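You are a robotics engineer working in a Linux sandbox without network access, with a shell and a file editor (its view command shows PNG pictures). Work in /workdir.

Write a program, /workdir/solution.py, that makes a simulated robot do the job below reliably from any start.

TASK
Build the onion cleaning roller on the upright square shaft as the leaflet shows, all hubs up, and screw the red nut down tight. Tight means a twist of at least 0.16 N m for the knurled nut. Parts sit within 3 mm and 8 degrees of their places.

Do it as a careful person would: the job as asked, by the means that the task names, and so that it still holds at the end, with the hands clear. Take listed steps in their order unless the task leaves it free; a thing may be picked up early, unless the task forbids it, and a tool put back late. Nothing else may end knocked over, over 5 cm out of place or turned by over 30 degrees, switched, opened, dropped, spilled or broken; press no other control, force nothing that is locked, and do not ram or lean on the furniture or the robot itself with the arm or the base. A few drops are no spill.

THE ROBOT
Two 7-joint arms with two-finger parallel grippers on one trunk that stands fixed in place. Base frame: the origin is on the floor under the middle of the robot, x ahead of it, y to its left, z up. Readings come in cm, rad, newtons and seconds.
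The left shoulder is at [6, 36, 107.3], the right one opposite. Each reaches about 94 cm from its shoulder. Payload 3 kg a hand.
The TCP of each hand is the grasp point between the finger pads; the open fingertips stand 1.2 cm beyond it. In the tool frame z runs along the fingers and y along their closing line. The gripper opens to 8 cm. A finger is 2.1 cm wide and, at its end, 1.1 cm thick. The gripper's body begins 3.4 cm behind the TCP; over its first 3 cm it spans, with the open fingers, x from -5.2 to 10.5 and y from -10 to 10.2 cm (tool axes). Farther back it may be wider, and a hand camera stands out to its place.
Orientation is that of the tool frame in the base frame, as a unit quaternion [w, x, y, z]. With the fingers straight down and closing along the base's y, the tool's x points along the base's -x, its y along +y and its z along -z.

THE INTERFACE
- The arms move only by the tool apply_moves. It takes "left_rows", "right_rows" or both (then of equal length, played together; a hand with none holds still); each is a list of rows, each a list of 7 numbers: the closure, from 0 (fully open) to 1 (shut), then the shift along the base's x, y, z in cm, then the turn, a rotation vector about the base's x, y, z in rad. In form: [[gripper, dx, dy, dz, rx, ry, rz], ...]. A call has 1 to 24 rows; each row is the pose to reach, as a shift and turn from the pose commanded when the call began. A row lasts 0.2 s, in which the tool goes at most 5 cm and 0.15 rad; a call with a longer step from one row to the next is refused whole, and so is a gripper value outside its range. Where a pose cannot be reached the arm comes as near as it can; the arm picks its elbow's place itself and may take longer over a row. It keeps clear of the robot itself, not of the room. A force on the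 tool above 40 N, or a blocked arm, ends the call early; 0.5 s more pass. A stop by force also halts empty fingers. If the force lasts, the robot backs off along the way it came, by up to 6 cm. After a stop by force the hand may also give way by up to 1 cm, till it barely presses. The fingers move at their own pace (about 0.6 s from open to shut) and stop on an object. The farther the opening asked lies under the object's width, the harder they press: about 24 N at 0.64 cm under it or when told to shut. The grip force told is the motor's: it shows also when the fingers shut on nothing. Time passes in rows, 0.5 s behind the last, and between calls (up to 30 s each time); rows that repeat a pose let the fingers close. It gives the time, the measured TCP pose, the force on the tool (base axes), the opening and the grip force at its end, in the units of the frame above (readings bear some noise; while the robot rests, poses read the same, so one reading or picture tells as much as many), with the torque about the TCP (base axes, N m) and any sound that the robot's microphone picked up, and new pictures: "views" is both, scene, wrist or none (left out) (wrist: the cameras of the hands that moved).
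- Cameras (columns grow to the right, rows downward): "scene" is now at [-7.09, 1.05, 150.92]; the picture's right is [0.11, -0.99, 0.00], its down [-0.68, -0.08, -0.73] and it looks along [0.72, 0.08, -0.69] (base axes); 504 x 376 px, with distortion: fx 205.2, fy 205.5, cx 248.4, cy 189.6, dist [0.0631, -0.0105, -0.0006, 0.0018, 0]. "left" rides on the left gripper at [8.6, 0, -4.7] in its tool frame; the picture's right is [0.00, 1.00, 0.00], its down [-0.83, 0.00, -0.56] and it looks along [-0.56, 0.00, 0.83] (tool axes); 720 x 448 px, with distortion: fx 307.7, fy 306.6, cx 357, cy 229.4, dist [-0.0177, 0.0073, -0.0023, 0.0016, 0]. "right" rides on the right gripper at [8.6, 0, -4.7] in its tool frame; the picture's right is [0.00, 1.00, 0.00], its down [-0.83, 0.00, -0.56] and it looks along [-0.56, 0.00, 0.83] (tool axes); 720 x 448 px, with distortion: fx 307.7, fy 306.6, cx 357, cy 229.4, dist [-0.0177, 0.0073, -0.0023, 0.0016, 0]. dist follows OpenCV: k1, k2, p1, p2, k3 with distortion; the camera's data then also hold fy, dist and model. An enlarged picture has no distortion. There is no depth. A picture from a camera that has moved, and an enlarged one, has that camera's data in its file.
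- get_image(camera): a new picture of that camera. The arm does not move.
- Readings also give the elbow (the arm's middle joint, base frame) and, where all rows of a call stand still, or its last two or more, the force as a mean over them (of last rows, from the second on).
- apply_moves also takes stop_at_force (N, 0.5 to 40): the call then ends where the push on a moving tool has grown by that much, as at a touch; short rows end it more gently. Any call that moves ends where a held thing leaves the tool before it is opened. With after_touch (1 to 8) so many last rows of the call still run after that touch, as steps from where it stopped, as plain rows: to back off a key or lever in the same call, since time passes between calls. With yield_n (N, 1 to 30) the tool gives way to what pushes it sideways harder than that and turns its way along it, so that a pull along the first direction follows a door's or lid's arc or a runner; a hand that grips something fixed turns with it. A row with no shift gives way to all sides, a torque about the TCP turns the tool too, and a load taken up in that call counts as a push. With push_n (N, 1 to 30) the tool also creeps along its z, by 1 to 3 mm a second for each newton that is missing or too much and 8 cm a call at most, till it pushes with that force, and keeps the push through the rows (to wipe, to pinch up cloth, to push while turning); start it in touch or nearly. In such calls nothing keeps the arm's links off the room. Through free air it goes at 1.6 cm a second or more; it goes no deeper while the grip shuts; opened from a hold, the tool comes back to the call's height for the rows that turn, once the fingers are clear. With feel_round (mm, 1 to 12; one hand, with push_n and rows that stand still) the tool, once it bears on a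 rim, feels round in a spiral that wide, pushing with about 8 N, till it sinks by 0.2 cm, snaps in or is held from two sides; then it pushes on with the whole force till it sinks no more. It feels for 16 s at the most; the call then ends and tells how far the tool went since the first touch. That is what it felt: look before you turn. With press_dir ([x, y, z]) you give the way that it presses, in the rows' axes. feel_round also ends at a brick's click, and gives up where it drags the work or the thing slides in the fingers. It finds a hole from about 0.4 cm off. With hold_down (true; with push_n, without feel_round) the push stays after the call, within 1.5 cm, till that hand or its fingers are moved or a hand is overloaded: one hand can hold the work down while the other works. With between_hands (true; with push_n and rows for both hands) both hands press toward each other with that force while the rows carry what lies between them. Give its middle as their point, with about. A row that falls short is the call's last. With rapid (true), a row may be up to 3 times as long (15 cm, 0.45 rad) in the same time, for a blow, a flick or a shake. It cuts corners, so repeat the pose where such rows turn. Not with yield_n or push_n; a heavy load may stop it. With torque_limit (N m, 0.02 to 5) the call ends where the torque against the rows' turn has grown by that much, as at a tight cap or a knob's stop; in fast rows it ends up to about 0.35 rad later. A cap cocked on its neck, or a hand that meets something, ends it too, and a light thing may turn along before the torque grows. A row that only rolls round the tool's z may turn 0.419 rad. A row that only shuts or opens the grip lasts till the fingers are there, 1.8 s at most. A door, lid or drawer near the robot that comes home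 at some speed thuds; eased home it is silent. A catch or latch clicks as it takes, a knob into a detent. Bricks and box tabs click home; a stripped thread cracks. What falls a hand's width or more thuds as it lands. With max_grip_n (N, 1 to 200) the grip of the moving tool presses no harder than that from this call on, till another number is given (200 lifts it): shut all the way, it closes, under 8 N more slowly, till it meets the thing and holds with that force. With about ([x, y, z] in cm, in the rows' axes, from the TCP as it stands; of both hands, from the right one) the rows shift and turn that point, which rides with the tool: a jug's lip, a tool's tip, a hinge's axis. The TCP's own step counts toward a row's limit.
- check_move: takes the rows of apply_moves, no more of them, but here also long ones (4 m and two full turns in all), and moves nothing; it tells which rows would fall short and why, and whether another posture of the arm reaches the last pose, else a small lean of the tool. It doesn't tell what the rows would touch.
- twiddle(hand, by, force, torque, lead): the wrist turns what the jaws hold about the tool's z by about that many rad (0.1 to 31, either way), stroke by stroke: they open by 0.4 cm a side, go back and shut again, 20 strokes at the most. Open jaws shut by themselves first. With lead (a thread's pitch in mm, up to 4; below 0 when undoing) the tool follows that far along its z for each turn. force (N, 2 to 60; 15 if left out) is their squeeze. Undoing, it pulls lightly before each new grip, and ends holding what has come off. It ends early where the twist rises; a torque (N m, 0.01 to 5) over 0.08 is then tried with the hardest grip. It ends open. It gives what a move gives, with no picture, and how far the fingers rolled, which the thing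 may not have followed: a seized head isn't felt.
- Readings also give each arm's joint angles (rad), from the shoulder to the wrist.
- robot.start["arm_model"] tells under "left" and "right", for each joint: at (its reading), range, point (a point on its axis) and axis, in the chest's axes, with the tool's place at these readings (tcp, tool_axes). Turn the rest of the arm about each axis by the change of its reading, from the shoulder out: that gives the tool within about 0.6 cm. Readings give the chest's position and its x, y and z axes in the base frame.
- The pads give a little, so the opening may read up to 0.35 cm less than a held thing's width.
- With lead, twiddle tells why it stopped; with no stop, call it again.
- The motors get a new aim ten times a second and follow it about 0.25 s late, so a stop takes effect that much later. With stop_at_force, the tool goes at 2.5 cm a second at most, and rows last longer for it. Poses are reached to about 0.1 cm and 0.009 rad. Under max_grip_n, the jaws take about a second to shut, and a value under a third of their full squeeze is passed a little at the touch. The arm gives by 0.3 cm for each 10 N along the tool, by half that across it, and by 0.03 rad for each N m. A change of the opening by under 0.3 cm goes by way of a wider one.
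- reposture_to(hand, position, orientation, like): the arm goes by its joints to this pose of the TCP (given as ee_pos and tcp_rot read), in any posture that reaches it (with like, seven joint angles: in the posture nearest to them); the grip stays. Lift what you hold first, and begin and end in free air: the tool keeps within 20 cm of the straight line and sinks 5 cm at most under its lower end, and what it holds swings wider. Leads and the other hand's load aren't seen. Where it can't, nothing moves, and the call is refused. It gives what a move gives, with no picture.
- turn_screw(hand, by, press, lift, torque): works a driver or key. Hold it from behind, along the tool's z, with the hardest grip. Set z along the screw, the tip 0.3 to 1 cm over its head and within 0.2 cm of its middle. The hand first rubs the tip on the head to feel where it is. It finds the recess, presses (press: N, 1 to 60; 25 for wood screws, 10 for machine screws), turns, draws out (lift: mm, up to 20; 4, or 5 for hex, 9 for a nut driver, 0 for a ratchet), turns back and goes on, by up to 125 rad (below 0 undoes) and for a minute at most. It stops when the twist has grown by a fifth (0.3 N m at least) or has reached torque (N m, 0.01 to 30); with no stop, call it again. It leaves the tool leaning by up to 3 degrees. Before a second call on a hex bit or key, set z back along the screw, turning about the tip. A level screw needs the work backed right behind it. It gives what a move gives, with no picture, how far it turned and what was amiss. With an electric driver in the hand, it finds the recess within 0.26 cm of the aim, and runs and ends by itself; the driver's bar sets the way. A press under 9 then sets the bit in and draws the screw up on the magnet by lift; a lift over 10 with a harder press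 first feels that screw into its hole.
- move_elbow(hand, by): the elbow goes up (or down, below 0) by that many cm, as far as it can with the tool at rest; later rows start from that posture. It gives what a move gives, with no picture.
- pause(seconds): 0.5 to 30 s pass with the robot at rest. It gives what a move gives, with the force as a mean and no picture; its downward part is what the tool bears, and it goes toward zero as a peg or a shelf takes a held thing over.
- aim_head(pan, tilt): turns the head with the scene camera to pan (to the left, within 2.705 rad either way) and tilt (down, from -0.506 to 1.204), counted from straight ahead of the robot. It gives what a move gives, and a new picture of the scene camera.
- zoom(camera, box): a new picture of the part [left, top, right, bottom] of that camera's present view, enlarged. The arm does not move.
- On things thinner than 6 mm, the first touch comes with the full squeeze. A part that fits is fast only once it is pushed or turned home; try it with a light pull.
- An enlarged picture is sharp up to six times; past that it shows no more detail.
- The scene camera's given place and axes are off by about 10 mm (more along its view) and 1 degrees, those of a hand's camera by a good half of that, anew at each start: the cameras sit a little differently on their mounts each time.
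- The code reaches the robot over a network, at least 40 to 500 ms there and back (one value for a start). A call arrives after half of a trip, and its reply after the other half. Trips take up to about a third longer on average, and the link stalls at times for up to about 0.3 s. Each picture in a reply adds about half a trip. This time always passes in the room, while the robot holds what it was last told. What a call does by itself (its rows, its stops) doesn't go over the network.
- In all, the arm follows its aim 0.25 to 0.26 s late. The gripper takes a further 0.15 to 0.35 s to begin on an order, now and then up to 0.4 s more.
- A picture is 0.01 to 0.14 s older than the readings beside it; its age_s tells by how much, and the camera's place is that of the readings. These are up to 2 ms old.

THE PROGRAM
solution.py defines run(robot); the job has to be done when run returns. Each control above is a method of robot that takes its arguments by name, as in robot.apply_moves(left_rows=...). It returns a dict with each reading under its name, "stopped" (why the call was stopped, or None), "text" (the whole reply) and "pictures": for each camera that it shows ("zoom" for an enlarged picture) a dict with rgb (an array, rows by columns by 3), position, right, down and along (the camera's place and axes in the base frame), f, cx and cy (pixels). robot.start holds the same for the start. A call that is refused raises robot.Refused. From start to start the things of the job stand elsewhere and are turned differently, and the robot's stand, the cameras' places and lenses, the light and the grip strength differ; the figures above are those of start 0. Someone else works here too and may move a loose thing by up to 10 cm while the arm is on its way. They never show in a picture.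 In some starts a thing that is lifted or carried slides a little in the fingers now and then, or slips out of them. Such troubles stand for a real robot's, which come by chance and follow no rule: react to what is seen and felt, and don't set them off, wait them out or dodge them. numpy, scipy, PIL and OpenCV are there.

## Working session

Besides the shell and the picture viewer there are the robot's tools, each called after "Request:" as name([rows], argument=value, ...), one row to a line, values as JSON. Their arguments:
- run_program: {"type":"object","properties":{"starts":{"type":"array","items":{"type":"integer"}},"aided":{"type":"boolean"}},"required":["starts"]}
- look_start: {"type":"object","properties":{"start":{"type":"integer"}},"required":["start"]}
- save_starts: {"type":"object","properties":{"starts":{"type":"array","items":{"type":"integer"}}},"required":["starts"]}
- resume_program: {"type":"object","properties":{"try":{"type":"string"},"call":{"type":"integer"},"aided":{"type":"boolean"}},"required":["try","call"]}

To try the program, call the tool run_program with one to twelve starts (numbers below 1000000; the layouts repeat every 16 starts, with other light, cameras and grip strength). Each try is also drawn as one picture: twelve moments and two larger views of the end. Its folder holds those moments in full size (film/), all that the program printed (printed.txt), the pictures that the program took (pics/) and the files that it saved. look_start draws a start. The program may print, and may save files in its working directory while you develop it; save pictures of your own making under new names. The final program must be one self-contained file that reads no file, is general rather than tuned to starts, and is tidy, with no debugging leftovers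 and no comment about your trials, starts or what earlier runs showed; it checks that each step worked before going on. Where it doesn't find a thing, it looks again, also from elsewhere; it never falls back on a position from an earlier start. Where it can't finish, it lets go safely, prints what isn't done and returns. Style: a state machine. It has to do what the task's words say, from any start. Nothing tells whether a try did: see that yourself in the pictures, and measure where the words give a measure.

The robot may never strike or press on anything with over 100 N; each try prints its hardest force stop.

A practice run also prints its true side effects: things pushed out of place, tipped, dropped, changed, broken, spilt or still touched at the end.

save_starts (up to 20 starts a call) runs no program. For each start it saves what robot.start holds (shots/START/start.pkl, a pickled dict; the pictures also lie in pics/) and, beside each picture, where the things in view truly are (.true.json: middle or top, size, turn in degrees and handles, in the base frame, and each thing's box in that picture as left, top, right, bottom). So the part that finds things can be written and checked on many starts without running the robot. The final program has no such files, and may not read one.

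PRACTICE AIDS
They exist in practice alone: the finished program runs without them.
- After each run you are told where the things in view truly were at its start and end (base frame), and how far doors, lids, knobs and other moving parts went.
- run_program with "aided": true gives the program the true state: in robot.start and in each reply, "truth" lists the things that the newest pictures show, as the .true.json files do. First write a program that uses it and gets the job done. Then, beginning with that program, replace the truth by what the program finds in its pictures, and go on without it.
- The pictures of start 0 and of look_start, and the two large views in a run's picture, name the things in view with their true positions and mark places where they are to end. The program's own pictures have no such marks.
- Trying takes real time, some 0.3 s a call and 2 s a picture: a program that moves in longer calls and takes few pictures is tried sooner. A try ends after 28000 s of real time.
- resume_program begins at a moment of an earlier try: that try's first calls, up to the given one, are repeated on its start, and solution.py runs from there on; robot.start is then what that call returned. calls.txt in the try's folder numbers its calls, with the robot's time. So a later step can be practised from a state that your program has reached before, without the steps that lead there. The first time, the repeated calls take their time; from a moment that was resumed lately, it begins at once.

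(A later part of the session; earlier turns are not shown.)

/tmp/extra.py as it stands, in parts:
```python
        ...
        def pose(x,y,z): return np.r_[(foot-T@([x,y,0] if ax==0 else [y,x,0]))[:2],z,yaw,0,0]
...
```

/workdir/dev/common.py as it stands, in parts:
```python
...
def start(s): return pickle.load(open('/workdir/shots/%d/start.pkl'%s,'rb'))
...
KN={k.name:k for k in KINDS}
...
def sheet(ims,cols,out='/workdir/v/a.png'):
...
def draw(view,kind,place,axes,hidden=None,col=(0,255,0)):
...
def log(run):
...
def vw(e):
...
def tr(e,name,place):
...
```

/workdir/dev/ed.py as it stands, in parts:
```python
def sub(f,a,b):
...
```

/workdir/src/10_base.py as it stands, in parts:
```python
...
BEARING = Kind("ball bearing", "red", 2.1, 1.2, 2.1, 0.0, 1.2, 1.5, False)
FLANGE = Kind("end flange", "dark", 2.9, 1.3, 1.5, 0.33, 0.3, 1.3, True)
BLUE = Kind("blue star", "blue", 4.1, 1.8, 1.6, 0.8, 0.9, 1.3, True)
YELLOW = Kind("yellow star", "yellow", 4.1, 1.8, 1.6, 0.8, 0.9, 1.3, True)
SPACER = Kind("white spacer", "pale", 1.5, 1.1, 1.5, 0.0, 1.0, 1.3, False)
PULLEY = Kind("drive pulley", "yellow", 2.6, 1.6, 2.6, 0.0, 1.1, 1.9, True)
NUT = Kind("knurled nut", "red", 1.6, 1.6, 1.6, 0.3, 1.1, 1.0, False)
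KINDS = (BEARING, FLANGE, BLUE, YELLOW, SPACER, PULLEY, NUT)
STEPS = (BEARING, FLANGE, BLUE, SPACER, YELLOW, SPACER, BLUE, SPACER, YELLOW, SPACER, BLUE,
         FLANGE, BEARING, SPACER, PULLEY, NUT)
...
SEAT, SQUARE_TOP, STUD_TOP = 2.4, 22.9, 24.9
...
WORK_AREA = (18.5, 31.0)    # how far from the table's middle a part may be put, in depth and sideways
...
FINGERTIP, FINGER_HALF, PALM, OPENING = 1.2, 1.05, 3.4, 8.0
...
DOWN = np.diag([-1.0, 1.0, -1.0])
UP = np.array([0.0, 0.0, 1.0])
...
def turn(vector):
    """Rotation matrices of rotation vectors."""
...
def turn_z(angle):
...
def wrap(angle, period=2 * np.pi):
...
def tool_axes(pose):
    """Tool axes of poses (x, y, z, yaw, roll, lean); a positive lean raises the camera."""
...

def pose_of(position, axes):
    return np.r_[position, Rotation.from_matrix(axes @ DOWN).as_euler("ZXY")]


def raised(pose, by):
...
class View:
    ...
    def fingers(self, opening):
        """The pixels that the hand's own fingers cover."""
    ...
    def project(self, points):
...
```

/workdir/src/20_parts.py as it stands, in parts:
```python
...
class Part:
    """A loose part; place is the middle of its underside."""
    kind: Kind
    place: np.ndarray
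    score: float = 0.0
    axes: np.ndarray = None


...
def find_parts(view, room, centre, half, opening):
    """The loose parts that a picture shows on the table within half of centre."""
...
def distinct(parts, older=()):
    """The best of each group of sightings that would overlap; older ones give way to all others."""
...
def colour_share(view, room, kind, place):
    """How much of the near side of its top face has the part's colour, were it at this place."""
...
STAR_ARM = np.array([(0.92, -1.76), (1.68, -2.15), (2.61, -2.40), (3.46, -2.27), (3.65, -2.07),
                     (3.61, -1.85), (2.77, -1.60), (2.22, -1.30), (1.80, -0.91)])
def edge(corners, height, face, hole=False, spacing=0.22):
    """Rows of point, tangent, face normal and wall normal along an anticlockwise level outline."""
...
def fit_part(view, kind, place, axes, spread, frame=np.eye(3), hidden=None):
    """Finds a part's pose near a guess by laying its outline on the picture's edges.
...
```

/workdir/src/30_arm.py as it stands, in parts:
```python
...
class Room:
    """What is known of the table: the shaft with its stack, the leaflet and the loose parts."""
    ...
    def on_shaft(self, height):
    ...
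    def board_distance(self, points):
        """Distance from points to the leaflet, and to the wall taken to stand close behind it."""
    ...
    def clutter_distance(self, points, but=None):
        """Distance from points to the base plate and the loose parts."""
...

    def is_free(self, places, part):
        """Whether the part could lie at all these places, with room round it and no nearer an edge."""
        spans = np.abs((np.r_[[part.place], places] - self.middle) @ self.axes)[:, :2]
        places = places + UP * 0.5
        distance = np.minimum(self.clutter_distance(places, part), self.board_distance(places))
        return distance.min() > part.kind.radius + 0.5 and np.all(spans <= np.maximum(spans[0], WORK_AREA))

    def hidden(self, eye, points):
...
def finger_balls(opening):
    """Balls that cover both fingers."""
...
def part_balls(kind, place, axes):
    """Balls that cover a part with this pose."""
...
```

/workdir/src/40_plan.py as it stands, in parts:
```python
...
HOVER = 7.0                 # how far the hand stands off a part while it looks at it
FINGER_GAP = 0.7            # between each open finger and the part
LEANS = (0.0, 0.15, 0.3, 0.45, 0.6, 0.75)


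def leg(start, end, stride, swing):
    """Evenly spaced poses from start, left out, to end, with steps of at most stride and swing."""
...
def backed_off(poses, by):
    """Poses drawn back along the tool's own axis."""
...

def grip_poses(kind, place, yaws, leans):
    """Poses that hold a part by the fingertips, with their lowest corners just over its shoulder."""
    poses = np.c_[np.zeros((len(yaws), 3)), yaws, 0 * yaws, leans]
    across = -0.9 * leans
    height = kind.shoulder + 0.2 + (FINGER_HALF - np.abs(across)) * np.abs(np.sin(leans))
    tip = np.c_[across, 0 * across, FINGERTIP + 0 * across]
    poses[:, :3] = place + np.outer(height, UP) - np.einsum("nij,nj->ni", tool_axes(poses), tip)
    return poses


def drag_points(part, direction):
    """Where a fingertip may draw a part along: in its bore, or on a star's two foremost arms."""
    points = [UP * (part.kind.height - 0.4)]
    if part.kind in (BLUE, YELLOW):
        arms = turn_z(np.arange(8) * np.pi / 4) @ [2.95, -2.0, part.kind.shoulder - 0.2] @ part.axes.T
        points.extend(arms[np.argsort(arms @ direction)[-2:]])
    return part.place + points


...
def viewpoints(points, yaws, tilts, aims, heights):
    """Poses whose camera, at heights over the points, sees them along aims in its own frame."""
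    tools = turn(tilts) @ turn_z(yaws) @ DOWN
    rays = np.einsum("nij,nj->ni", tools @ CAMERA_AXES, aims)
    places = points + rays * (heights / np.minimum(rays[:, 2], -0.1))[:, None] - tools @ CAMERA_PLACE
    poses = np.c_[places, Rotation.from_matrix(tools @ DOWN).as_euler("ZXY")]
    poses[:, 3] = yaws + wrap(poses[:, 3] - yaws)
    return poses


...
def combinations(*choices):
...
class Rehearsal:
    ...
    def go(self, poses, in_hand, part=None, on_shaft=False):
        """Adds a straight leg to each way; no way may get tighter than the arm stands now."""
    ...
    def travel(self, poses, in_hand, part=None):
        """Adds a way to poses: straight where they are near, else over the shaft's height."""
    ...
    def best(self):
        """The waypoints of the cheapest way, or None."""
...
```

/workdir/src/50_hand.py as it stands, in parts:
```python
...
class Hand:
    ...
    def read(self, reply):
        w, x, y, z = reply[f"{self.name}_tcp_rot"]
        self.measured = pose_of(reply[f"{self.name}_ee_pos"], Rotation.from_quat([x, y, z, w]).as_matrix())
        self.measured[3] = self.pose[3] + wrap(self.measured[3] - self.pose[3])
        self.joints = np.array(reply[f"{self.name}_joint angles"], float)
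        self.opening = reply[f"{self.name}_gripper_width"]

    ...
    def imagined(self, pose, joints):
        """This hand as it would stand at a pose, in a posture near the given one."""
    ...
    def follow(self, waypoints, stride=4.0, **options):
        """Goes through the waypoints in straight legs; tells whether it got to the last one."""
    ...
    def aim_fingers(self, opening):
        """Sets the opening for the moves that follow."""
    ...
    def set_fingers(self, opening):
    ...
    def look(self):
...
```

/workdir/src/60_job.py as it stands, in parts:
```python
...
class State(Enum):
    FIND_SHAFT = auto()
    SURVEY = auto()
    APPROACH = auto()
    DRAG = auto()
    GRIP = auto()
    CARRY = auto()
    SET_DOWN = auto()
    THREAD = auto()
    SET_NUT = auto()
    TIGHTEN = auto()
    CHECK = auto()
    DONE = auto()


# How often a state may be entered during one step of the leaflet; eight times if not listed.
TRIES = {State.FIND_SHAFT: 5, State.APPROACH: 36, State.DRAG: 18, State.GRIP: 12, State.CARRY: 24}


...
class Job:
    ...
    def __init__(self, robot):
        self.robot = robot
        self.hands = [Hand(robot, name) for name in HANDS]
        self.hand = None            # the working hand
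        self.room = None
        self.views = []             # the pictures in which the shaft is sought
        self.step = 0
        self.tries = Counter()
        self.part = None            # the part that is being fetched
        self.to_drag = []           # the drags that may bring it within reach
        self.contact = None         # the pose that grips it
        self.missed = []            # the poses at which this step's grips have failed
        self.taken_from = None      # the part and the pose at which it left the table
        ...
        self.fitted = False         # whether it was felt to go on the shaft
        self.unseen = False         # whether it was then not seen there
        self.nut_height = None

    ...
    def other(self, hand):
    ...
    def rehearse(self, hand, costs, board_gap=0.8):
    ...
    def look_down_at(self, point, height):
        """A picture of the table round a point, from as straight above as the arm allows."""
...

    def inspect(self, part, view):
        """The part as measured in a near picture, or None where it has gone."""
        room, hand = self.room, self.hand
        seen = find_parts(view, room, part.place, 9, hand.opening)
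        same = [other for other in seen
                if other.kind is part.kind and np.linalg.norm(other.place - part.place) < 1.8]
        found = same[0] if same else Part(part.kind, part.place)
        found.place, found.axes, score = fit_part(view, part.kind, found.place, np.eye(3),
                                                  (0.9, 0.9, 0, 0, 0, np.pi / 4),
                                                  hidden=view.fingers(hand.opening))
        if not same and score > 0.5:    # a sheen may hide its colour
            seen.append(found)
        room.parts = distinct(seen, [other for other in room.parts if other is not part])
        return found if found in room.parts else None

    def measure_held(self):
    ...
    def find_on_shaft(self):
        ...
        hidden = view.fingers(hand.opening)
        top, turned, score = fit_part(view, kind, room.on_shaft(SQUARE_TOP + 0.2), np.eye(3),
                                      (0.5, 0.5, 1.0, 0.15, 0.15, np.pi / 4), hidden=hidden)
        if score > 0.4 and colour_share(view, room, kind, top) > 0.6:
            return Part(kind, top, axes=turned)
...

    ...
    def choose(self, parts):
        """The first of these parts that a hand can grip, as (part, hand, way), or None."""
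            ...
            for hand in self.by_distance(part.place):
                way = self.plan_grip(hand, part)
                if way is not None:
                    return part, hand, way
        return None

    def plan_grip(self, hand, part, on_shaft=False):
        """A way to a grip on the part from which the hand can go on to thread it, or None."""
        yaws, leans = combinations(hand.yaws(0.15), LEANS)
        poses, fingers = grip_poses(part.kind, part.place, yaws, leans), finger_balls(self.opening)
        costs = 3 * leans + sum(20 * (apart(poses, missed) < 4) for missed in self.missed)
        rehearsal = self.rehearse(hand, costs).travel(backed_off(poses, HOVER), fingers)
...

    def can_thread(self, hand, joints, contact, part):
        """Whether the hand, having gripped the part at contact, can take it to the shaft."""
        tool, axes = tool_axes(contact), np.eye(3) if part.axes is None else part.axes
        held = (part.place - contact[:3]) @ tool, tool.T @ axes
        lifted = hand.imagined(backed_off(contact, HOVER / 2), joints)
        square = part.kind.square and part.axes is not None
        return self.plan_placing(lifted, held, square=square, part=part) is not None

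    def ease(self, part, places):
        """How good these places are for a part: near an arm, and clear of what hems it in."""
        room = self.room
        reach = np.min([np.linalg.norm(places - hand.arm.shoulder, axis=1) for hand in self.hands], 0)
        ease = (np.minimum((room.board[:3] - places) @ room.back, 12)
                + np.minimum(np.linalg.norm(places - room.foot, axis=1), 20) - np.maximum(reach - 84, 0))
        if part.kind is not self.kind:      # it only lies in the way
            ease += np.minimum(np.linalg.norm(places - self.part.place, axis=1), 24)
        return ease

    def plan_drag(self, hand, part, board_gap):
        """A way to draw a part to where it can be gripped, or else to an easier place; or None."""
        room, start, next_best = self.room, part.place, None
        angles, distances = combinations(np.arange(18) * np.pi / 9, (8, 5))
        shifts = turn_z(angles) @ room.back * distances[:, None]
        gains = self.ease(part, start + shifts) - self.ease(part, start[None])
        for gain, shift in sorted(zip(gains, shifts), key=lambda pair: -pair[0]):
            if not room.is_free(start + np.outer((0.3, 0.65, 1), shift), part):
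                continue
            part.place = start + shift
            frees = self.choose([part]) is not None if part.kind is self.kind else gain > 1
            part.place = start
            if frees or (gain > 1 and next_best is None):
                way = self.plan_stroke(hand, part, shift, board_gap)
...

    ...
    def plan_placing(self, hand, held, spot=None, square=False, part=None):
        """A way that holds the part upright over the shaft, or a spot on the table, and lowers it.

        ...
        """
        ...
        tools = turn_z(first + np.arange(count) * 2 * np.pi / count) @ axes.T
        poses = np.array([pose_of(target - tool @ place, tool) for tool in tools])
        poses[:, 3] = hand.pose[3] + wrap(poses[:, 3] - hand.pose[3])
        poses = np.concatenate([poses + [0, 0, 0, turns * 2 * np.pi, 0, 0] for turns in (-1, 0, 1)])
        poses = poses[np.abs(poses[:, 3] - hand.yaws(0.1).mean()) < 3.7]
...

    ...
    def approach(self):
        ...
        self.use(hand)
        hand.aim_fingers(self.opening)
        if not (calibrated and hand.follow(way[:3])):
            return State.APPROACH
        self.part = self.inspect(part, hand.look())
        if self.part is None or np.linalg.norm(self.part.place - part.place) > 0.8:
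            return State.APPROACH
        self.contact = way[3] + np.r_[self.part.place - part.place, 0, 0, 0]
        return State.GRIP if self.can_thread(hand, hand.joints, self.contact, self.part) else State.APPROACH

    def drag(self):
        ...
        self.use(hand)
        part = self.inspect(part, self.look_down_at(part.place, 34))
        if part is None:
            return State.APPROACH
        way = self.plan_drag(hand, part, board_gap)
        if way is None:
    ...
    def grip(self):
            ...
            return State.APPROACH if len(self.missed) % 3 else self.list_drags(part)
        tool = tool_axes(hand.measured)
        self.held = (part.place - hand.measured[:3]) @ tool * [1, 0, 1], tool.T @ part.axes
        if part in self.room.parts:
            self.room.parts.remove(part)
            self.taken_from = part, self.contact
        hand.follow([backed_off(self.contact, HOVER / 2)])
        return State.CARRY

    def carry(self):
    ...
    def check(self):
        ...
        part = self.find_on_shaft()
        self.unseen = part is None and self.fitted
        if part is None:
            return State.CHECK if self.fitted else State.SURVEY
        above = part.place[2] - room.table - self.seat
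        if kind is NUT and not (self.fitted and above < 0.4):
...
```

View /workdir/v/tmp.png

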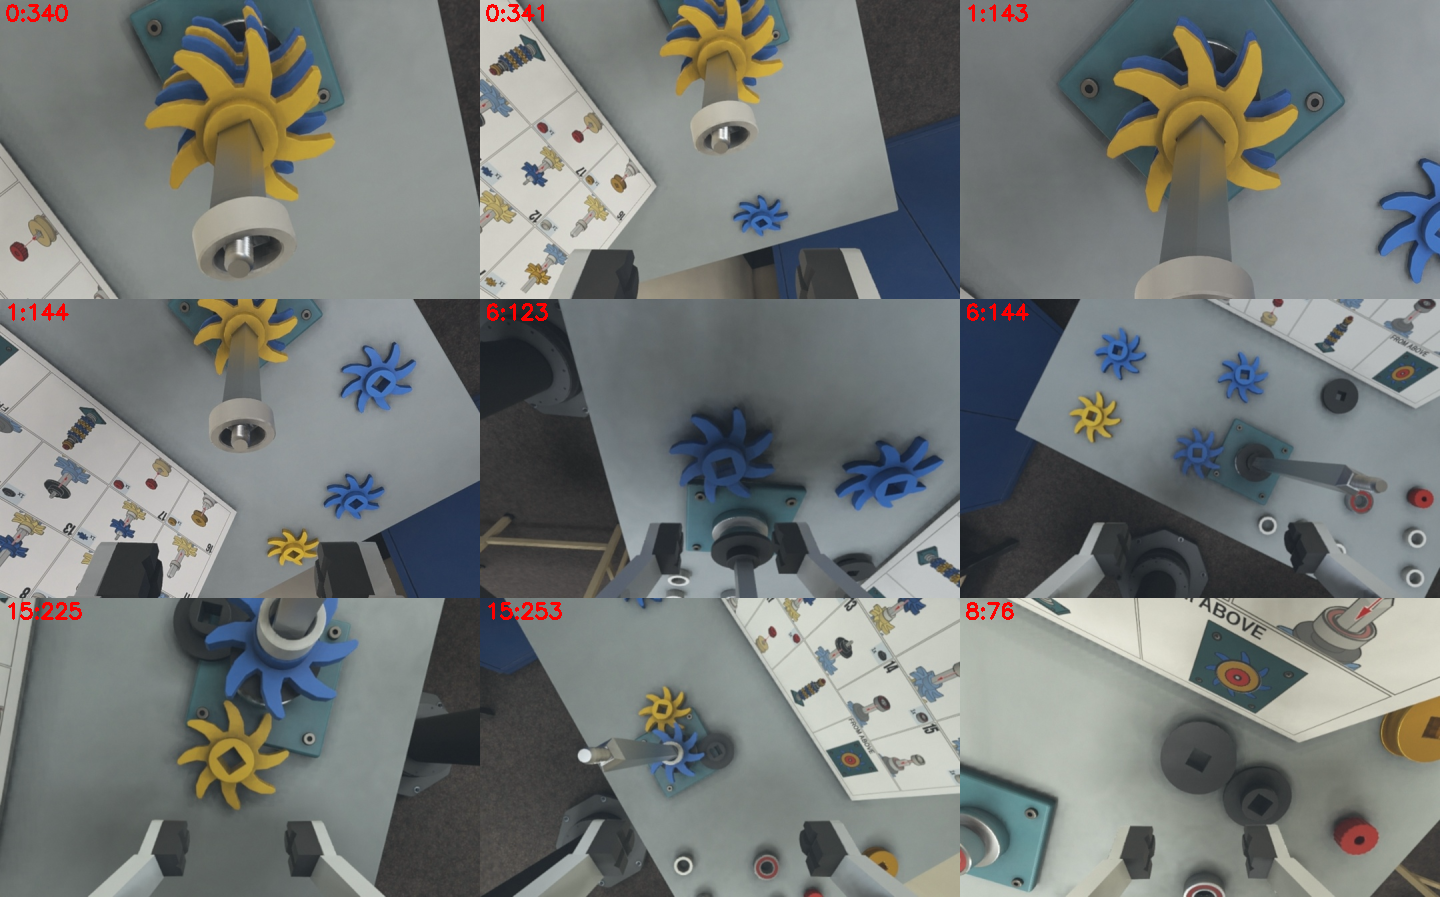

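```bash
cd /workdir && cp -r src /tmp/src_027 && cp -r src dev/src_027 && cat dev/mock.py; cat dev/ed.py; cat dev/lib.py | head -40
```

```text
"""Kinematic dry run of the state machine: mock.py [jitter seed] layouts"""
from common import *
L=pickle.load(open('/workdir/dev/layouts.pkl','rb'))
class R: pass
def dry(s,seed=0,step=None,x=0,y=0):
    r=R(); r.start=start(s); job=Job(r); P,B=L[s]; P=P.copy(); P[2]=74; B=B.copy(); B[2]=74
    rng=np.random.default_rng(seed*100+s)
    room=job.room=Room(P,B); room.yaw=0
    true=[Part(KN[t['name']],np.r_[t['centre'][:2],74.],1,turn_z(np.radians(t['yaw']))) for t in truth(s)]
    if seed:
        room.parts=true
        for p in true:
            p.axes=turn_z(rng.uniform(0,7))
            for _ in range(20):
                q=p.place+np.r_[rng.uniform(-4,4,2),0]
                if room.is_free(q[None],p) and np.linalg.norm(q-P)>10: p.place=q; break
    worst=[9,9]; out=[]
    for h in job.hands:
        h.shaft=P,room.yaw
        def play(poses,h=h,**o):
            for p in poses:
                J=h.joints[None]
                for _ in range(2): J=h.arm.toward(J,p[None])
                h.joints=J[0]; c,rad=h.arm.balls(J,finger_balls(h.opening))
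                b=(room.board_distance(c)-rad).min(); sl=h.arm.slack(J,p[None])[0]
                if os.environ.get('V') and (b<-0.05 or sl<-.11): print(job._s,job.step,h.name,p,J[0],h.arm.forward(J)[0][0])
                if b<-0.05 or sl<-.11: out.append('!%s:%s(b%.1f s%.2f)'%(job._s,h.name[0],b,sl)) if not out or not out[-1].startswith('!') else 0
                worst[0]=min(worst[0],b); worst[1]=min(worst[1],sl)
            if 'push_n' in o and job._s=='drag': job._t.place=job._t.place+(poses[-1]-h.pose)[:3]; out.append('by%s'%(poses[-1]-h.pose)[:2].round(1))
            h.pose=h.measured=np.array(poses[-1]); h.opening=OPENING*(1-h.closure)
            if h.closure==1: h.opening=2*job.kind.grip_radius-.1
            return True
        def unwind(h=h):
            h.joints=h.imagined(h.pose,np.array(PLAIN_POSTURE)).joints; out.append('U')
        h.unwind=unwind; h.play=play; h.look=lambda:None
    def inspect(part,view):
        t=min(true,key=lambda t:np.linalg.norm(t.place-part.place)+9*(t.kind is not part.kind)); job._t=t
        n=Part(t.kind,t.place.copy(),1,t.axes); room.parts=distinct([n],[p for p in room.parts if p is not part]); return n
    job.inspect=inspect; job.measure_held=lambda:None
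    def survey():
        deep, wide = ((0, 21), (-10, 27), (10, 29))[(job.tries[State.SURVEY] - 1) % 3]
        for side in (-1,0,1):
            spot=room.middle + deep * room.back + side * wide * np.cross(room.back, UP)
            job.use(job.by_distance(spot)[0]); job.look_down_at(spot,42)
        room.parts=[Part(t.kind,t.place.copy(),1) for t in true]; return State.APPROACH
    job.survey=survey
    def fos():
        true.remove(job._t); return Part(job.kind,room.on_shaft(job.seat),axes=np.eye(3))
    job.find_on_shaft=fos
    def tighten(): job.fitted=True; job.let_go(); return State.CHECK
    job.tighten=tighten
    for st in State:
        n=st.name.lower()
        if hasattr(job,n):
            def g(f=getattr(job,n),n=n):
                job._s=n
                if n in('drag','set_down') or n=='survey' and job.step: out.append('%s%d%s'%(n.upper(),job.step,str(job.to_drag[0][0].place[:2].round())+job.to_drag[0][1].name[0] if n=='drag' else ''))
                if os.environ.get('V') and n in('approach','carry','drag'): print(n,job.step,job.hand.name,job.hand.pose,job.hand.joints)
                if n=='approach' and job.tries[State.APPROACH]>1: out.append('A%d'%job.step)
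                if n=='grip' and job.contact[5]>.35: out.append('%d:%s%.2f'%(job.step,job.part.place[:2].round(),job.contact[5]))
                return f()
            setattr(job,n,g)
    t0=time.time(); job._s='start'; job.use(job.by_distance(P)[0])
    if step is not None:
        for k in STEPS[:step]: true.remove(min((t for t in true if t.kind is k),key=lambda t:np.linalg.norm(t.place-P)))
        t=min((t for t in true if t.kind is STEPS[step]),key=lambda t:np.linalg.norm(t.place-P)); t.place=np.r_[x,y,74.]
        true[:]=[u for u in true if u is t or np.linalg.norm(u.place-t.place)>u.kind.radius+t.kind.radius and u.kind is not t.kind]
        job.step=step; room.stack=job.seat; room.stack_radius=max([2.9]+[k.radius for k in STEPS[:step]]); out.append('%d@%d,%d'%(step,x,y))
        def check(): return State.DONE
        job.check=check
    try: job.run(State.SURVEY); res='ok'
    except Stuck as e: res='**STUCK %d %s**'%(job.step,e)
    print(s,seed,res,round(time.time()-t0),np.array(worst),' '.join(out),flush=True)
if __name__=='__main__':
    for a in sys.argv[1:]:
        dry(*map(int,a.split(':')))
def sub(f,a,b):
    f='/workdir/src/'+f if '/' not in f else f
    s=open(f).read(); assert s.count(a)==1,(f,a,s.count(a)); open(f,'w').write(s.replace(a,b))
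import numpy as np, cv2, pickle, time
from scipy.spatial.transform import Rotation as Rot
np.set_printoptions(precision=3, suppress=True, linewidth=160)
DOWN=np.diag([-1.,1,-1])
def Rz(a): return Rot.from_rotvec([0,0,a]).as_matrix()
def Ry(a): return Rot.from_rotvec([0,a,0]).as_matrix()
def Rx(a): return Rot.from_rotvec([a,0,0]).as_matrix()
def q2R(q): return Rot.from_quat([q[1],q[2],q[3],q[0]]).as_matrix()
def R2q(R):
    q=Rot.from_matrix(R).as_quat(); return [float(q[3]),float(q[0]),float(q[1]),float(q[2])]
class Bot:
    def __init__(s,robot):
        s.r=robot; s.st=dict(robot.start); s.g={'left':0.,'right':0.}; s.log=[]
    def upd(s,r):
        for k,v in r.items():
            if k!='pictures': s.st[k]=v
        return r
    def pos(s,h): return np.array(s.st[h+'_ee_pos'],float)
    def rot(s,h): return q2R(s.st[h+'_tcp_rot'])
    def rows(s,h,p,R,g,step=4.,turn=.13,n=None):
        d=np.array(p)-s.pos(h) if p is not None else np.zeros(3)
        w=Rot.from_matrix(R@s.rot(h).T).as_rotvec() if R is not None else np.zeros(3)
        if n is None: n=max(1,int(np.ceil(max(np.linalg.norm(d)/step,np.linalg.norm(w)/turn))))
        return [[float(g)]+[float(x) for x in d*k/n]+[float(x) for x in w*k/n] for k in range(1,n+1)]
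    def go(s,h,p=None,R=None,g=None,step=4.,turn=.13,hold=0,**kw):
        if g is not None: s.g[h]=g
        while True:
            rows=s.rows(h,p,R,s.g[h],step,turn)
            last=len(rows)+hold<=24
            rows=rows+[rows[-1]]*hold if last else rows[:min(24,len(rows)-1)]
            r=s.upd(s.r.apply_moves(**{h+'_rows':rows},**kw))
            if last or r['stopped']: break
        if r['stopped']: print('STOP',h,r['stopped'])
        return r
    def show(s,h,tag=''):
        t=s.st
        print(tag,'t',t['t'],h,t[h+'_ee_pos'],t[h+'_tcp_rot'],'F',t[h+'_wrist_force'],'T',t[h+'_wrist_torque'],'w',t[h+'_gripper_width'],'gf',t[h+'_grasp_force'],'q',t[h+'_joint angles'])
    def keep(s,h,pic,tag):
        s.log.append(dict(hand=h,tag=tag,pic=pic,st={k:v for k,v in s.st.items() if k not in('arm_model','pictures')}))
        return pic
```

```bash
cd /workdir && PYTHONPATH=dev python3 - <<'P'
from ed import sub
# ---- geometry
sub('10_base.py', '''def pose_of(position, axes):
    return np.r_[position, Rotation.from_matrix(axes @ DOWN).as_euler("ZXY")]
''', '''def leaning(yaws, leans):
    """Tool axes with these yaws and leans, and no roll."""
    return turn_z(yaws) @ turn(np.outer(leans, [0, 1, 0])) @ DOWN


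def pose_of(position, axes, yaw):
    """Poses of these places and tool axes, wound to lie within half a turn of a yaw."""
    angles = Rotation.from_matrix(axes @ DOWN).as_euler("ZXY")
    angles[..., 0] = yaw + wrap(angles[..., 0] - yaw)
    return np.concatenate([position, angles], -1)
''')
sub('10_base.py', '''KINDS = (BEARING, FLANGE, BLUE, YELLOW, SPACER, PULLEY, NUT)
''', '''STARS = (BLUE, YELLOW)
''')
sub('50_hand.py', '''        self.measured = pose_of(reply[f"{self.name}_ee_pos"], Rotation.from_quat([x, y, z, w]).as_matrix())
        self.measured[3] = self.pose[3] + wrap(self.measured[3] - self.pose[3])
''', '''        axes = Rotation.from_quat([x, y, z, w]).as_matrix()
        self.measured = pose_of(reply[f"{self.name}_ee_pos"], axes, self.pose[3])
''')
sub('40_plan.py', '''    poses = np.c_[places, Rotation.from_matrix(tools @ DOWN).as_euler("ZXY")]
    poses[:, 3] = yaws + wrap(poses[:, 3] - yaws)
    return poses
''', '''    return pose_of(places, tools, yaws)
''')
sub('60_job.py', '''        poses = np.array([pose_of(target - tool @ place, tool) for tool in tools])
        poses[:, 3] = hand.pose[3] + wrap(poses[:, 3] - hand.pose[3])
''', '''        poses = pose_of(target - tools @ place, tools, hand.pose[3])
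''')
# ---- parts
sub('20_parts.py', '''    """A loose part; place is the middle of its underside."""
    kind: Kind
    place: np.ndarray
    score: float = 0.0
    axes: np.ndarray = None
''', '''    """A loose part; place is the middle of its lower face. Its axes are known once it is measured."""
    kind: Kind
    place: np.ndarray
    score: float = 0.0
    axes: np.ndarray = None

    @property
    def axis(self):
        return UP if self.axes is None else self.axes[:, 2]

    @property
    def hub_down(self):
        return self.axis[2] < 0

    @property
    def tilt(self):
        """The turn by which it lies off the level."""
        return turn(np.cross(UP, self.axis) * np.sign(self.axis[2]))

    def lies_like(self, other):
        return np.linalg.norm(self.place - other.place) < 0.8 and self.axis @ other.axis > np.cos(0.1)
''')
open('src/20_parts.py','a').write('''

def measure_loose(view, room, part, hidden):
    """Measures a loose part: flat and hub up or, after a fall, propped on something or hub down.

    Tells whether its outline was found.
    """
    kind, spot, fits = part.kind, np.r_[part.place[:2], room.table], []
    lays = [(0.0, 0.9, 0.0)]    # lift, sideways play and tilt
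    if room.clutter_distance(spot + UP / 2, part) < kind.radius:
        lays.append((0.6, 1.2, 0.4))
    for axes in (np.eye(3), DOWN) if kind in (FLANGE, *STARS) else (np.eye(3),):
        flipped = kind.height * (axes is DOWN)
        for lift, play, tilt in lays:
            place, turned, score = fit_part(view, kind, spot + UP * (lift + flipped), axes,
                                            (play, play, lift, tilt, tilt, np.pi / 4), hidden=hidden)
            fits.append((score - 0.04 * lift, place + flipped * turned[:, 2], turned))
        score, part.place, part.axes = max(fits, key=lambda fit: fit[0])
        if score > 0.52:
            return True
    return False
''')
# ---- planning
sub('40_plan.py', '''def grip_poses(kind, place, yaws, leans):
    """Poses that hold a part by the fingertips, with their lowest corners just over its shoulder."""
    poses = np.c_[np.zeros((len(yaws), 3)), yaws, 0 * yaws, leans]
    across = -0.9 * leans
    height = kind.shoulder + 0.2 + (FINGER_HALF - np.abs(across)) * np.abs(np.sin(leans))
    tip = np.c_[across, 0 * across, FINGERTIP + 0 * across]
    poses[:, :3] = place + np.outer(height, UP) - np.einsum("nij,nj->ni", tool_axes(poses), tip)
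    return poses
''', '''def grip_poses(part, yaws, leans):
    """Poses that hold a part by the fingertips, with their lowest corners just over its shoulder."""
    tools, across = part.tilt @ leaning(yaws, leans), -0.9 * leans
    height = 0.2 + (FINGER_HALF - np.abs(across)) * np.abs(np.sin(leans))
    points = part.place + np.outer(height + (0 if part.hub_down else part.kind.shoulder), part.tilt[:, 2])
    tip = np.c_[across, 0 * across, FINGERTIP + 0 * across]
    return pose_of(points - np.einsum("nij,nj->ni", tools, tip), tools, yaws)


def rim_poses(part, yaws):
    """Poses that hold a hub-down part by its rim: a flange across its middle, a star by two arms."""
    x, y = part.axes[:2, :2] @ STAR_ARM[4]
    yaws = yaws - wrap(yaws - np.arctan2(y, x), np.pi / 4)
    poses = grip_poses(part, yaws, np.full(len(yaws), RIM_LEAN))
    poses[:, :2] += np.c_[np.cos(yaws), np.sin(yaws)] * (2.6 if part.kind in STARS else -0.3)
    return poses
''')
sub('40_plan.py', '''    if part.kind in (BLUE, YELLOW):
''', '''    if part.kind in STARS and not part.hub_down:
''')
sub('40_plan.py', '''    points = [UP * (part.kind.height - 0.4)]
''', '''    points = [part.tilt[:, 2] * (part.kind.height - 0.4)]
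''')
sub('40_plan.py', '''    poses = np.c_[np.zeros((len(yaws), 3)), yaws, 0 * yaws, leans]
    tip = np.c_[0.15 - FINGER_HALF + 0 * sides, sides * (OPENING / 2 + 0.55), FINGERTIP + 0 * sides]
    poses[:, :3] = point - np.einsum("nij,nj->ni", tool_axes(poses), tip)
    return poses
''', '''    tools = leaning(yaws, leans)
    tip = np.c_[0.15 - FINGER_HALF + 0 * sides, sides * (OPENING / 2 + 0.55), FINGERTIP + 0 * sides]
    return pose_of(point - np.einsum("nij,nj->ni", tools, tip), tools, yaws)
''')
sub('40_plan.py', '''LEANS = (0.0, 0.15, 0.3, 0.45, 0.6, 0.75)
''', '''LEANS = (0.0, 0.15, 0.3, 0.45, 0.6, 0.75)
RIM_LEAN = 0.85             # the lean at which a hub-down part is taken up
TIP_LEAN, TIP_HEIGHT = -1.15, 8.5       # the lean and the TCP's height at which it is let go
''')
sub('30_arm.py', '''    def is_free(self, places, part):
        """Whether the part could lie at all these places, with room round it and no nearer an edge."""
        spans = np.abs((np.r_[[part.place], places] - self.middle) @ self.axes)[:, :2]
        places = places + UP * 0.5
        distance = np.minimum(self.clutter_distance(places, part), self.board_distance(places))
        return distance.min() > part.kind.radius + 0.5 and np.all(spans <= np.maximum(spans[0], WORK_AREA))
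''', '''    def room_round(self, places, part):
        """The room to spare round the part, were it to lie at these places."""
        points = np.c_[places[:, :2], np.full(len(places), self.table + 0.5)]
        return np.minimum(self.clutter_distance(points, part), self.board_distance(points)) - part.kind.radius

    def can_slide(self, part, shift):
        """Whether a shift takes the part to a free place, by no tighter way and no nearer an edge."""
        places = part.place + np.outer((0, 0.3, 0.65, 1), shift)
        spans, spare = np.abs((places - self.middle) @ self.axes)[:, :2], self.room_round(places, part) - 0.5
        return (spare[-1] > 0 and spare.min() > min(spare[0] - 0.01, 0)
                and np.all(spans <= np.maximum(spans[0], WORK_AREA)))
''')
# ---- job
sub('60_job.py', '''    DRAG = auto()
''', '''    DRAG = auto()
    TURN_OVER = auto()
''')
sub('60_job.py', '''TRIES = {State.FIND_SHAFT: 5, State.APPROACH: 36, State.DRAG: 18, State.GRIP: 12, State.CARRY: 24}
''', '''TRIES = {State.FIND_SHAFT: 5, State.APPROACH: 40, State.DRAG: 24, State.GRIP: 12, State.CARRY: 24,
         State.CHECK: 16}
''')
sub('60_job.py', '''        self.missed = []  ''', '''        self.tipping = None         # the way on from there, if it is to be turned over
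        self.missed = []  ''')
sub('60_job.py', '''        self.unseen = False         # whether it was then not seen there
''', '''        self.unseen = False         # whether the last look did not show it there
''')
sub('60_job.py', '''    def inspect(self, part, view):
        """The part as measured in a near picture, or None where it has gone."""
        room, hand = self.room, self.hand
        seen = find_parts(view, room, part.place, 9, hand.opening)
        same = [other for other in seen
                if other.kind is part.kind and np.linalg.norm(other.place - part.place) < 1.8]
        found = same[0] if same else Part(part.kind, part.place)
        found.place, found.axes, score = fit_part(view, part.kind, found.place, np.eye(3),
                                                  (0.9, 0.9, 0, 0, 0, np.pi / 4),
                                                  hidden=view.fingers(hand.opening))
        if not same and score > 0.5:    # a sheen may hide its colour
            seen.append(found)
        room.parts = distinct(seen, [other for other in room.parts if other is not part])
        return found if found in room.parts else None
''', '''    def relist(self, part, view):
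        """Lists anew what a near picture shows round a part; gives the part if it is still there."""
        room = self.room
        seen = find_parts(view, room, part.place, 9, self.hand.opening)
        room.parts = distinct(seen, [other for other in room.parts if other is not part])
        return next((other for other in seen
                     if other.kind is part.kind and np.linalg.norm(other.place - part.place) < 2.2), None)

    def inspect(self, part, view):
        """The part as measured in a near picture, or None where it has gone."""
        room, found = self.room, self.relist(part, view)
        measured = found or Part(part.kind, part.place)
        if measure_loose(view, room, measured, view.fingers(self.hand.opening)) and found is None:
            room.parts = distinct([measured], room.parts)   # a sheen has hidden its colour
            return measured
        return found
''')
sub('60_job.py', '''        self.inspect(part, self.look_down_at(part.place, 34))
        return State.APPROACH

''', '''        self.relist(part, self.look_down_at(part.place, 34))
        return State.APPROACH

    def turn_over(self):
        """Grips a hub-down part by its rim, tips it past upright and lets it fall on its flat side."""
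        hand, part = self.hand, self.part
        if (hand.follow([self.contact], stride=0.4, stop_at_force=6) and hand.set_fingers(0)
                and hand.opening > 5 and hand.follow(self.tipping[:-1], stride=2.5)):
            hand.follow(self.tipping[-1:], stride=0.5, stop_at_force=6)
            part.place, part.axes = np.r_[hand.pose[:2], self.room.table], None
        hand.set_fingers(OPENING)
        hand.follow([raised(hand.pose, HOVER)], stride=1.0, stop_at_force=8)
        self.relist(part, self.look_down_at(part.place, 34))
        return State.APPROACH

''')
sub('60_job.py', '''        top, turned, score = fit_part(view, kind, room.on_shaft(SQUARE_TOP + 0.2), np.eye(3),
                                      (0.5, 0.5, 1.0, 0.15, 0.15, np.pi / 4), hidden=hidden)
''', '''        top, turned, score = fit_part(view, kind, room.on_shaft(SQUARE_TOP - 0.2), np.eye(3),
                                      (0.6, 0.6, 1.4, 0.45, 0.45, np.pi / 4), hidden=hidden)
''')
sub('60_job.py', '''                way = self.plan_grip(hand, part)
                if way is not None:
''', '''                way = self.plan_turning(hand, part) if part.hub_down else self.plan_grip(hand, part)
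                if way is not None:
''')
sub('60_job.py', '''        poses, fingers = grip_poses(part.kind, part.place, yaws, leans), finger_balls(self.opening)
''', '''        poses, fingers = grip_poses(part, yaws, leans), finger_balls(self.opening)
''')
sub('60_job.py', '''        tool, axes = tool_axes(contact), np.eye(3) if part.axes is None else part.axes
        held = (part.place - contact[:3]) @ tool, tool.T @ axes
        lifted = hand.imagined(backed_off(contact, HOVER / 2), joints)
        square = part.kind.square and part.axes is not None
        return self.plan_placing(lifted, held, square=square, part=part) is not None
''', '''        lifted = hand.imagined(backed_off(contact, HOVER / 2), joints)
        square = part.kind.square and part.axes is not None
        return self.plan_placing(lifted, as_held(part, contact), square=square, part=part) is not None

    def plan_turning(self, hand, part):
        """A way that grips a hub-down part by its rim and holds it, tipped, over a free spot; or None."""
        room, grips = self.room, rim_poses(part, hand.yaws(np.pi / 4))
        deep, wide = combinations((-10, -5, 0, 5, 10), np.arange(-25, 26, 5))
        spots = room.middle + np.c_[deep, wide, 0 * deep] @ room.axes.T
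        merits = self.ease(part, spots) + 3 * np.minimum(room.room_round(spots, part), 5)
        grip, spot, yaws = combinations(np.arange(len(grips)), np.argsort(-merits)[:8], hand.yaws(0.45))
        in_hand = np.r_[finger_balls(OPENING), part_balls(part.kind, *as_held(part, grips[0]))]
        hover = backed_off(grips[grip], HOVER)
        ends = np.c_[spots[spot] + UP * TIP_HEIGHT, yaws, 0 * yaws, np.full(len(yaws), TIP_LEAN)]
        rehearsal = self.rehearse(hand, -0.3 * merits[spot]).travel(hover, in_hand, part)
        return rehearsal.go(grips[grip], in_hand, part).go(hover, in_hand, part).travel(ends, in_hand, part).best()
''')
sub('40_plan.py', '''def drag_points(''', '''def as_held(part, pose):
    """The part's place and upright axes in the tool frame, once the fingers have squared it up."""
    tool = tool_axes(pose)
    axes = tool.T @ (part.tilt if part.axes is None or part.hub_down else part.axes)
    return (part.place - pose[:3]) @ tool * [1, 0, 1], turn([axes[1, 2] / axes[2, 2], 0, 0]) @ axes


def drag_points(''')
sub('60_job.py', '''        room, start, next_best = self.room, part.place, None
        angles, distances = combinations(np.arange(18) * np.pi / 9, (8, 5))
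        shifts = turn_z(angles) @ room.back * distances[:, None]
        gains = self.ease(part, start + shifts) - self.ease(part, start[None])
        for gain, shift in sorted(zip(gains, shifts), key=lambda pair: -pair[0]):
            if not room.is_free(start + np.outer((0.3, 0.65, 1), shift), part):
                continue
            part.place = start + shift
            frees = self.choose([part]) is not None if part.kind is self.kind else gain > 1
            part.place = start
''', '''        room, start, axes, next_best = self.room, part.place, part.axes, None
        angles, distances = combinations(np.arange(18) * np.pi / 9, (8, 5))
        shifts = turn_z(angles) @ room.back * distances[:, None]
        gains = self.ease(part, start + shifts) - self.ease(part, start[None])
        for gain, shift in sorted(zip(gains, shifts), key=lambda pair: -pair[0]):
            if not room.can_slide(part, shift):
                continue
            part.place, part.axes = np.r_[(start + shift)[:2], room.table], part.tilt.T @ axes
            frees = self.choose([part]) is not None if part.kind is self.kind else gain > 1
            part.place, part.axes = start, axes
''')
sub('60_job.py', '''        hand.aim_fingers(self.opening)
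        if not (calibrated and hand.follow(way[:3])):
            return State.APPROACH
        self.part = self.inspect(part, hand.look())
        if self.part is None or np.linalg.norm(self.part.place - part.place) > 0.8:
            return State.APPROACH
        self.contact = way[3] + np.r_[self.part.place - part.place, 0, 0, 0]
''', '''        hand.aim_fingers(OPENING if part.hub_down else self.opening)
        if not (calibrated and hand.follow(way[:3])):
            return State.APPROACH
        self.part = self.inspect(part, hand.look())
        if self.part is None or not self.part.lies_like(part):
            return State.APPROACH
        self.contact, self.tipping = way[3] + np.r_[self.part.place - part.place, 0, 0, 0], way[4:]
        if part.hub_down:
            return State.TURN_OVER
''')
sub('60_job.py', '''        tool = tool_axes(hand.measured)
        self.held = (part.place - hand.measured[:3]) @ tool * [1, 0, 1], tool.T @ part.axes
        if part in self.room.parts:
            self.room.parts.remove(part)
            self.taken_from = part, self.contact
        hand.follow([backed_off(self.contact, HOVER / 2)])
        return State.CARRY
''', '''        self.held = as_held(part, hand.measured)
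        if part in self.room.parts:     # else it hangs on the shaft, and has to go straight up
            self.room.parts.remove(part)
            self.taken_from = part, self.contact
            hand.follow([backed_off(self.contact, HOVER / 2)])
        else:
            hand.follow([raised(self.contact, HOVER)], stride=1.0)
        return State.CARRY
''')
sub('60_job.py', '''        self.unseen = part is None and self.fitted
        if part is None:
            return State.CHECK if self.fitted else State.SURVEY
''', '''        self.unseen = part is None and (self.fitted or not self.unseen)
        if part is None:
            return State.CHECK if self.unseen else State.SURVEY
''')
P
grep -n "KINDS" src/*.py dev/common.py dev/mock.py dev/resume.py; cat dev/common.py; awk 'length>110{print FILENAME": "$0}' src/*.py; ./build.sh
```

```text
dev/common.py:13:KN={k.name:k for k in KINDS}
dev/resume.py:19:    self.room.parts = [Part({k.name: k for k in KINDS}[k], p, s) for k, p, s in _ck['parts']]
import sys, glob, pickle, json, time, types, os
import numpy as np, cv2
np.set_printoptions(precision=2, suppress=True, linewidth=170)
src=''.join(open(f).read()+'\n\n' for f in sorted(glob.glob('/workdir/src/*.py')))
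S=types.ModuleType('S'); sys.modules['S']=S; exec(compile(src,'S','exec'),S.__dict__)
globals().update({k:v for k,v in S.__dict__.items() if not k.startswith('__')})
def start(s): return pickle.load(open('/workdir/shots/%d/start.pkl'%s,'rb'))
def truth(s):
    seen={}
    for c in ['scene','left','right']:
        for t in json.load(open('/workdir/shots/%d/pics/000_%s.true.json'%(s,c)))['things']: seen[tuple(t['centre'])]=t
    return list(seen.values())
KN={k.name:k for k in KINDS}
def rgb(log): return np.clip(np.exp(log)-10,0,255).astype('u1')
def sheet(ims,cols,out='/workdir/v/a.png'):
    h=max(i.shape[0] for i in ims); w=max(i.shape[1] for i in ims); rows=(len(ims)+cols-1)//cols
    M=np.zeros((rows*h,cols*w,3),np.uint8)
    for k,i in enumerate(ims): M[k//cols*h:k//cols*h+i.shape[0],k%cols*w:k%cols*w+i.shape[1]]=i
    cv2.imwrite(out,M[...,::-1])
def draw(view,kind,place,axes,hidden=None,col=(0,255,0)):
    im=np.ascontiguousarray(view.picture['rgb']).copy()
    if im.mean()<90: im=np.clip(im*1.5,0,255).astype('u1')
    if hidden is not None: im[hidden]=im[hidden]//2+np.array([60,0,60],'u1')
    eye=axes.T@(view.place-place)
    point,tangent,face,wall=np.moveaxis(OUTLINES[kind],1,0)
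    vis=np.zeros(len(point),bool)
    for n in (face,wall): vis|=n@eye>np.sum(point*n,-1)+0.1
    for u in view.project(point[vis]@axes.T+place): cv2.circle(im,(int(u[0]*16),int(u[1]*16)),20,col,-1,cv2.LINE_AA,4)
    return im
def log(run):
    d=glob.glob('/workdir/runs/%s*'%run)[0]
    return pickle.load(open(d+'/log.pkl','rb'))
def vw(e):
    p=dict(e['pic']); p['rgb']=cv2.imdecode(p.pop('png'),1); return View(p,e['mount'])
def tr(e,name,place):
    c=[t for t in e['truth'] or [] if t['name']==name]
    return min(c,key=lambda t:np.linalg.norm(np.array(t['centre'])-place)) if c else None
src/60_job.py:         return rehearsal.go(grips[grip], in_hand, part).go(hover, in_hand, part).travel(ends, in_hand, part).best()
1725 lines
```

```bash
cd /workdir && PYTHONPATH=dev python3 - <<'P'
from ed import sub
sub('60_job.py', '''        return rehearsal.go(grips[grip], in_hand, part).go(hover, in_hand, part).travel(ends, in_hand, part).best()
''', '''        rehearsal.go(grips[grip], in_hand, part).go(hover, in_hand, part)
        return rehearsal.travel(ends, in_hand, part).best()
''')
P
sed -i 's/for k in KINDS/for k in STEPS/' dev/common.py dev/resume.py
cat > dev/t46.py <<'P'
from common import *
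def room_of(e):
    r=Room(e['foot'],e['board']); r.yaw=e['yaw']; r.stack=e['stack']; r.stack_radius=e['stack_radius']; return r
cases=[('027_start2',[75,93]),('027_start6',[123,130,144]),('027_start7',[116,123,135]),('027_start8',[76,89,95]),('027_start15',[225,231,242,253]),('026_start104',[337,355]),('027_start3',[298]),('027_start5',[176]),('026_start111',[281,297]),('027_start9',None)]
ims=[]
for run,ns in cases:
    L=pickle.load(open('/workdir/runs/%s/log.pkl'%run,'rb')); done=set()
    for e in L:
        if e['f']!='find_parts' or e['state'] not in('approach','drag') or e['n'] in done: continue
        if ns is None:
            if not(e['step']==1 and abs(e['args'][0][0]-74.7)<2 and len(done)<2): continue
        elif e['n'] not in ns: continue
        done.add(e['n']); v=vw(e); room=room_of(e); c=e['args'][0]
        seen=find_parts(v,room,c,9,e['opening']); room.parts=seen
        near=[p for p in seen if np.linalg.norm(p.place-c)<2.2]
        p=near[0] if near else Part(STEPS[e['step']],c)
        t0=time.time(); ok=measure_loose(v,room,p,v.fingers(e['opening']))
        t=tr(e,p.kind.name,p.place); mid=p.place+p.tilt[:,2]*p.kind.height/2
        print(run[4:],e['n'],e['state'],p.kind.name,bool(near),ok,'axis',p.axis,'mid',mid,'err',None if t is None else mid-t['centre'],round(time.time()-t0))
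        pl=p.place-p.axis*p.kind.height*p.hub_down
        im=draw(v,p.kind,pl,p.axes); u=v.project(mid).astype(int); h=int(6*v.focal[0]/np.linalg.norm(v.place-mid))
        im=cv2.copyMakeBorder(im,h,h,h,h,0)[u[1]:u[1]+2*h,u[0]:u[0]+2*h]; ims.append(cv2.resize(im,(200,200)))
sheet(ims,8)
P
cd dev && OMP_NUM_THREADS=1 python3 t46.py
```

```text
start2 75 approach end flange True True axis [ 0.  0. -1.] mid [ 64.93 -11.23  74.66] err [-0.07 -0.03  0.06] 3
start2 93 drag end flange False True axis [ 0.  0. -1.] mid [ 65.21 -11.08  74.66] err [0.01 0.02 0.06] 3
start6 123 approach blue star True True axis [-0.    0.14  0.99] mid [64.85 12.47 75.4 ] err [-0.05 -0.03 -0.1 ] 4
start6 130 approach blue star True True axis [-0.01  0.11  0.99] mid [64.97 12.37 75.38] err [ 0.07 -0.13 -0.12] 4
start6 144 drag blue star True True axis [-0.01  0.12  0.99] mid [65.01 12.44 75.02] err [ 0.01  0.04 -0.48] 4
start7 116 approach blue star True True axis [-0.01  0.16  0.99] mid [66.2  12.15 75.45] err [ 0.    0.05 -0.05] 3
start7 123 approach blue star True True axis [0.   0.14 0.99] mid [66.17 12.09 75.42] err [-0.03 -0.01 -0.08] 3
start7 135 drag blue star True True axis [0.   0.16 0.99] mid [66.31 12.09 75.41] err [ 0.01  0.09 -0.09] 4
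start8 76 approach end flange True True axis [ 0.  0. -1.] mid [ 81.83 -11.39  74.6 ] err [0.13 0.01 0.  ] 2
start8 89 approach end flange True True axis [ 0.  0. -1.] mid [ 81.9  -11.32  74.6 ] err [ 0.1  -0.02  0.  ] 2
start8 95 drag end flange True True axis [ 0.  0. -1.] mid [ 81.95 -11.38  74.6 ] err [ 0.15 -0.08  0.  ] 3
start15 225 approach yellow star True True axis [0.   0.19 0.98] mid [68.68 21.05 75.64] err [-0.02  0.05  0.04] 4
start15 231 approach yellow star True True axis [-0.    0.19  0.98] mid [68.66 21.01 75.56] err [-0.04  0.01 -0.04] 3
start15 242 drag yellow star True True axis [0.02 0.16 0.99] mid [68.65 20.89 75.15] err [-0.05 -0.01 -0.55] 3
start15 253 drag end flange True True axis [0. 0. 1.] mid [72.58 11.41 74.64] err [-0.02  0.11 -0.96] 3
start104 337 approach blue star True True axis [ 0.  0. -1.] mid [58.02 33.2  74.94] err None 3
start104 355 drag blue star True True axis [ 0.  0. -1.] mid [58.25 33.24 74.94] err None 4
start3 298 approach yellow star True True axis [ 0.  0. -1.] mid [80.42 17.02 74.89] err [ 0.02  0.02 -0.01] 4
start5 176 approach yellow star True True axis [ 0.  0. -1.] mid [66.51 31.49 74.91] err [-0.09  0.09  0.01] 3
start111 281 approach end flange False True axis [0. 0. 1.] mid [79.74  5.6  74.58] err None 1
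start111 297 approach end flange False True axis [0. 0. 1.] mid [79.71  5.58 74.58] err None 1
start9 72 drag end flange True True axis [ 0.19 -0.02  0.98] mid [74.72  3.55 74.87] err [ 0.02 -0.15 -0.43] 3
start9 76 drag end flange True True axis [ 0.2  -0.04  0.98] mid [74.76  3.67 75.25] err [ 0.06 -0.03 -0.05] 3
```

```bash
cd /workdir && cat > dev/t47.py <<'P'
from common import *
# the fit on top of the shaft, on every logged picture of it
for d in sorted(glob.glob('/workdir/runs/02[567]_*')):
    L=pickle.load(open(d+'/log.pkl','rb'))
    for e in L:
        if e['f']=='fit_part' and e['state']=='check' and e['args'][2][3]>0:
            v=vw(e); kind=KN[e['kind']]; room=Room(e['foot'],e['board'])
            top,turned,score=fit_part(v,kind,room.on_shaft(SQUARE_TOP-0.2),np.eye(3),(0.6,0.6,1.4,0.45,0.45,np.pi/4),hidden=v.fingers(e['opening']))
            c=colour_share(v,room,kind,top)
            if score>0.33 and c>0.3: print(d[14:],e['n'],e['step'],kind.name,'%.2f %.2f'%(score,c),top-room.foot,turned[:,2],flush=True)
P
cd dev && OMP_NUM_THREADS=1 python3 t47.py
```

```text
027_start0 341 9 white spacer 0.57 1.00 [ 0.07  0.26 22.07] [-0.02  0.43  0.9 ]
027_start1 144 5 white spacer 0.62 1.00 [ 0.1   0.11 22.12] [0.24 0.35 0.9 ]
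027_start3 170 5 white spacer 0.66 0.59 [ 0.26 -0.01 22.18] [-0.32  0.36  0.88]
```

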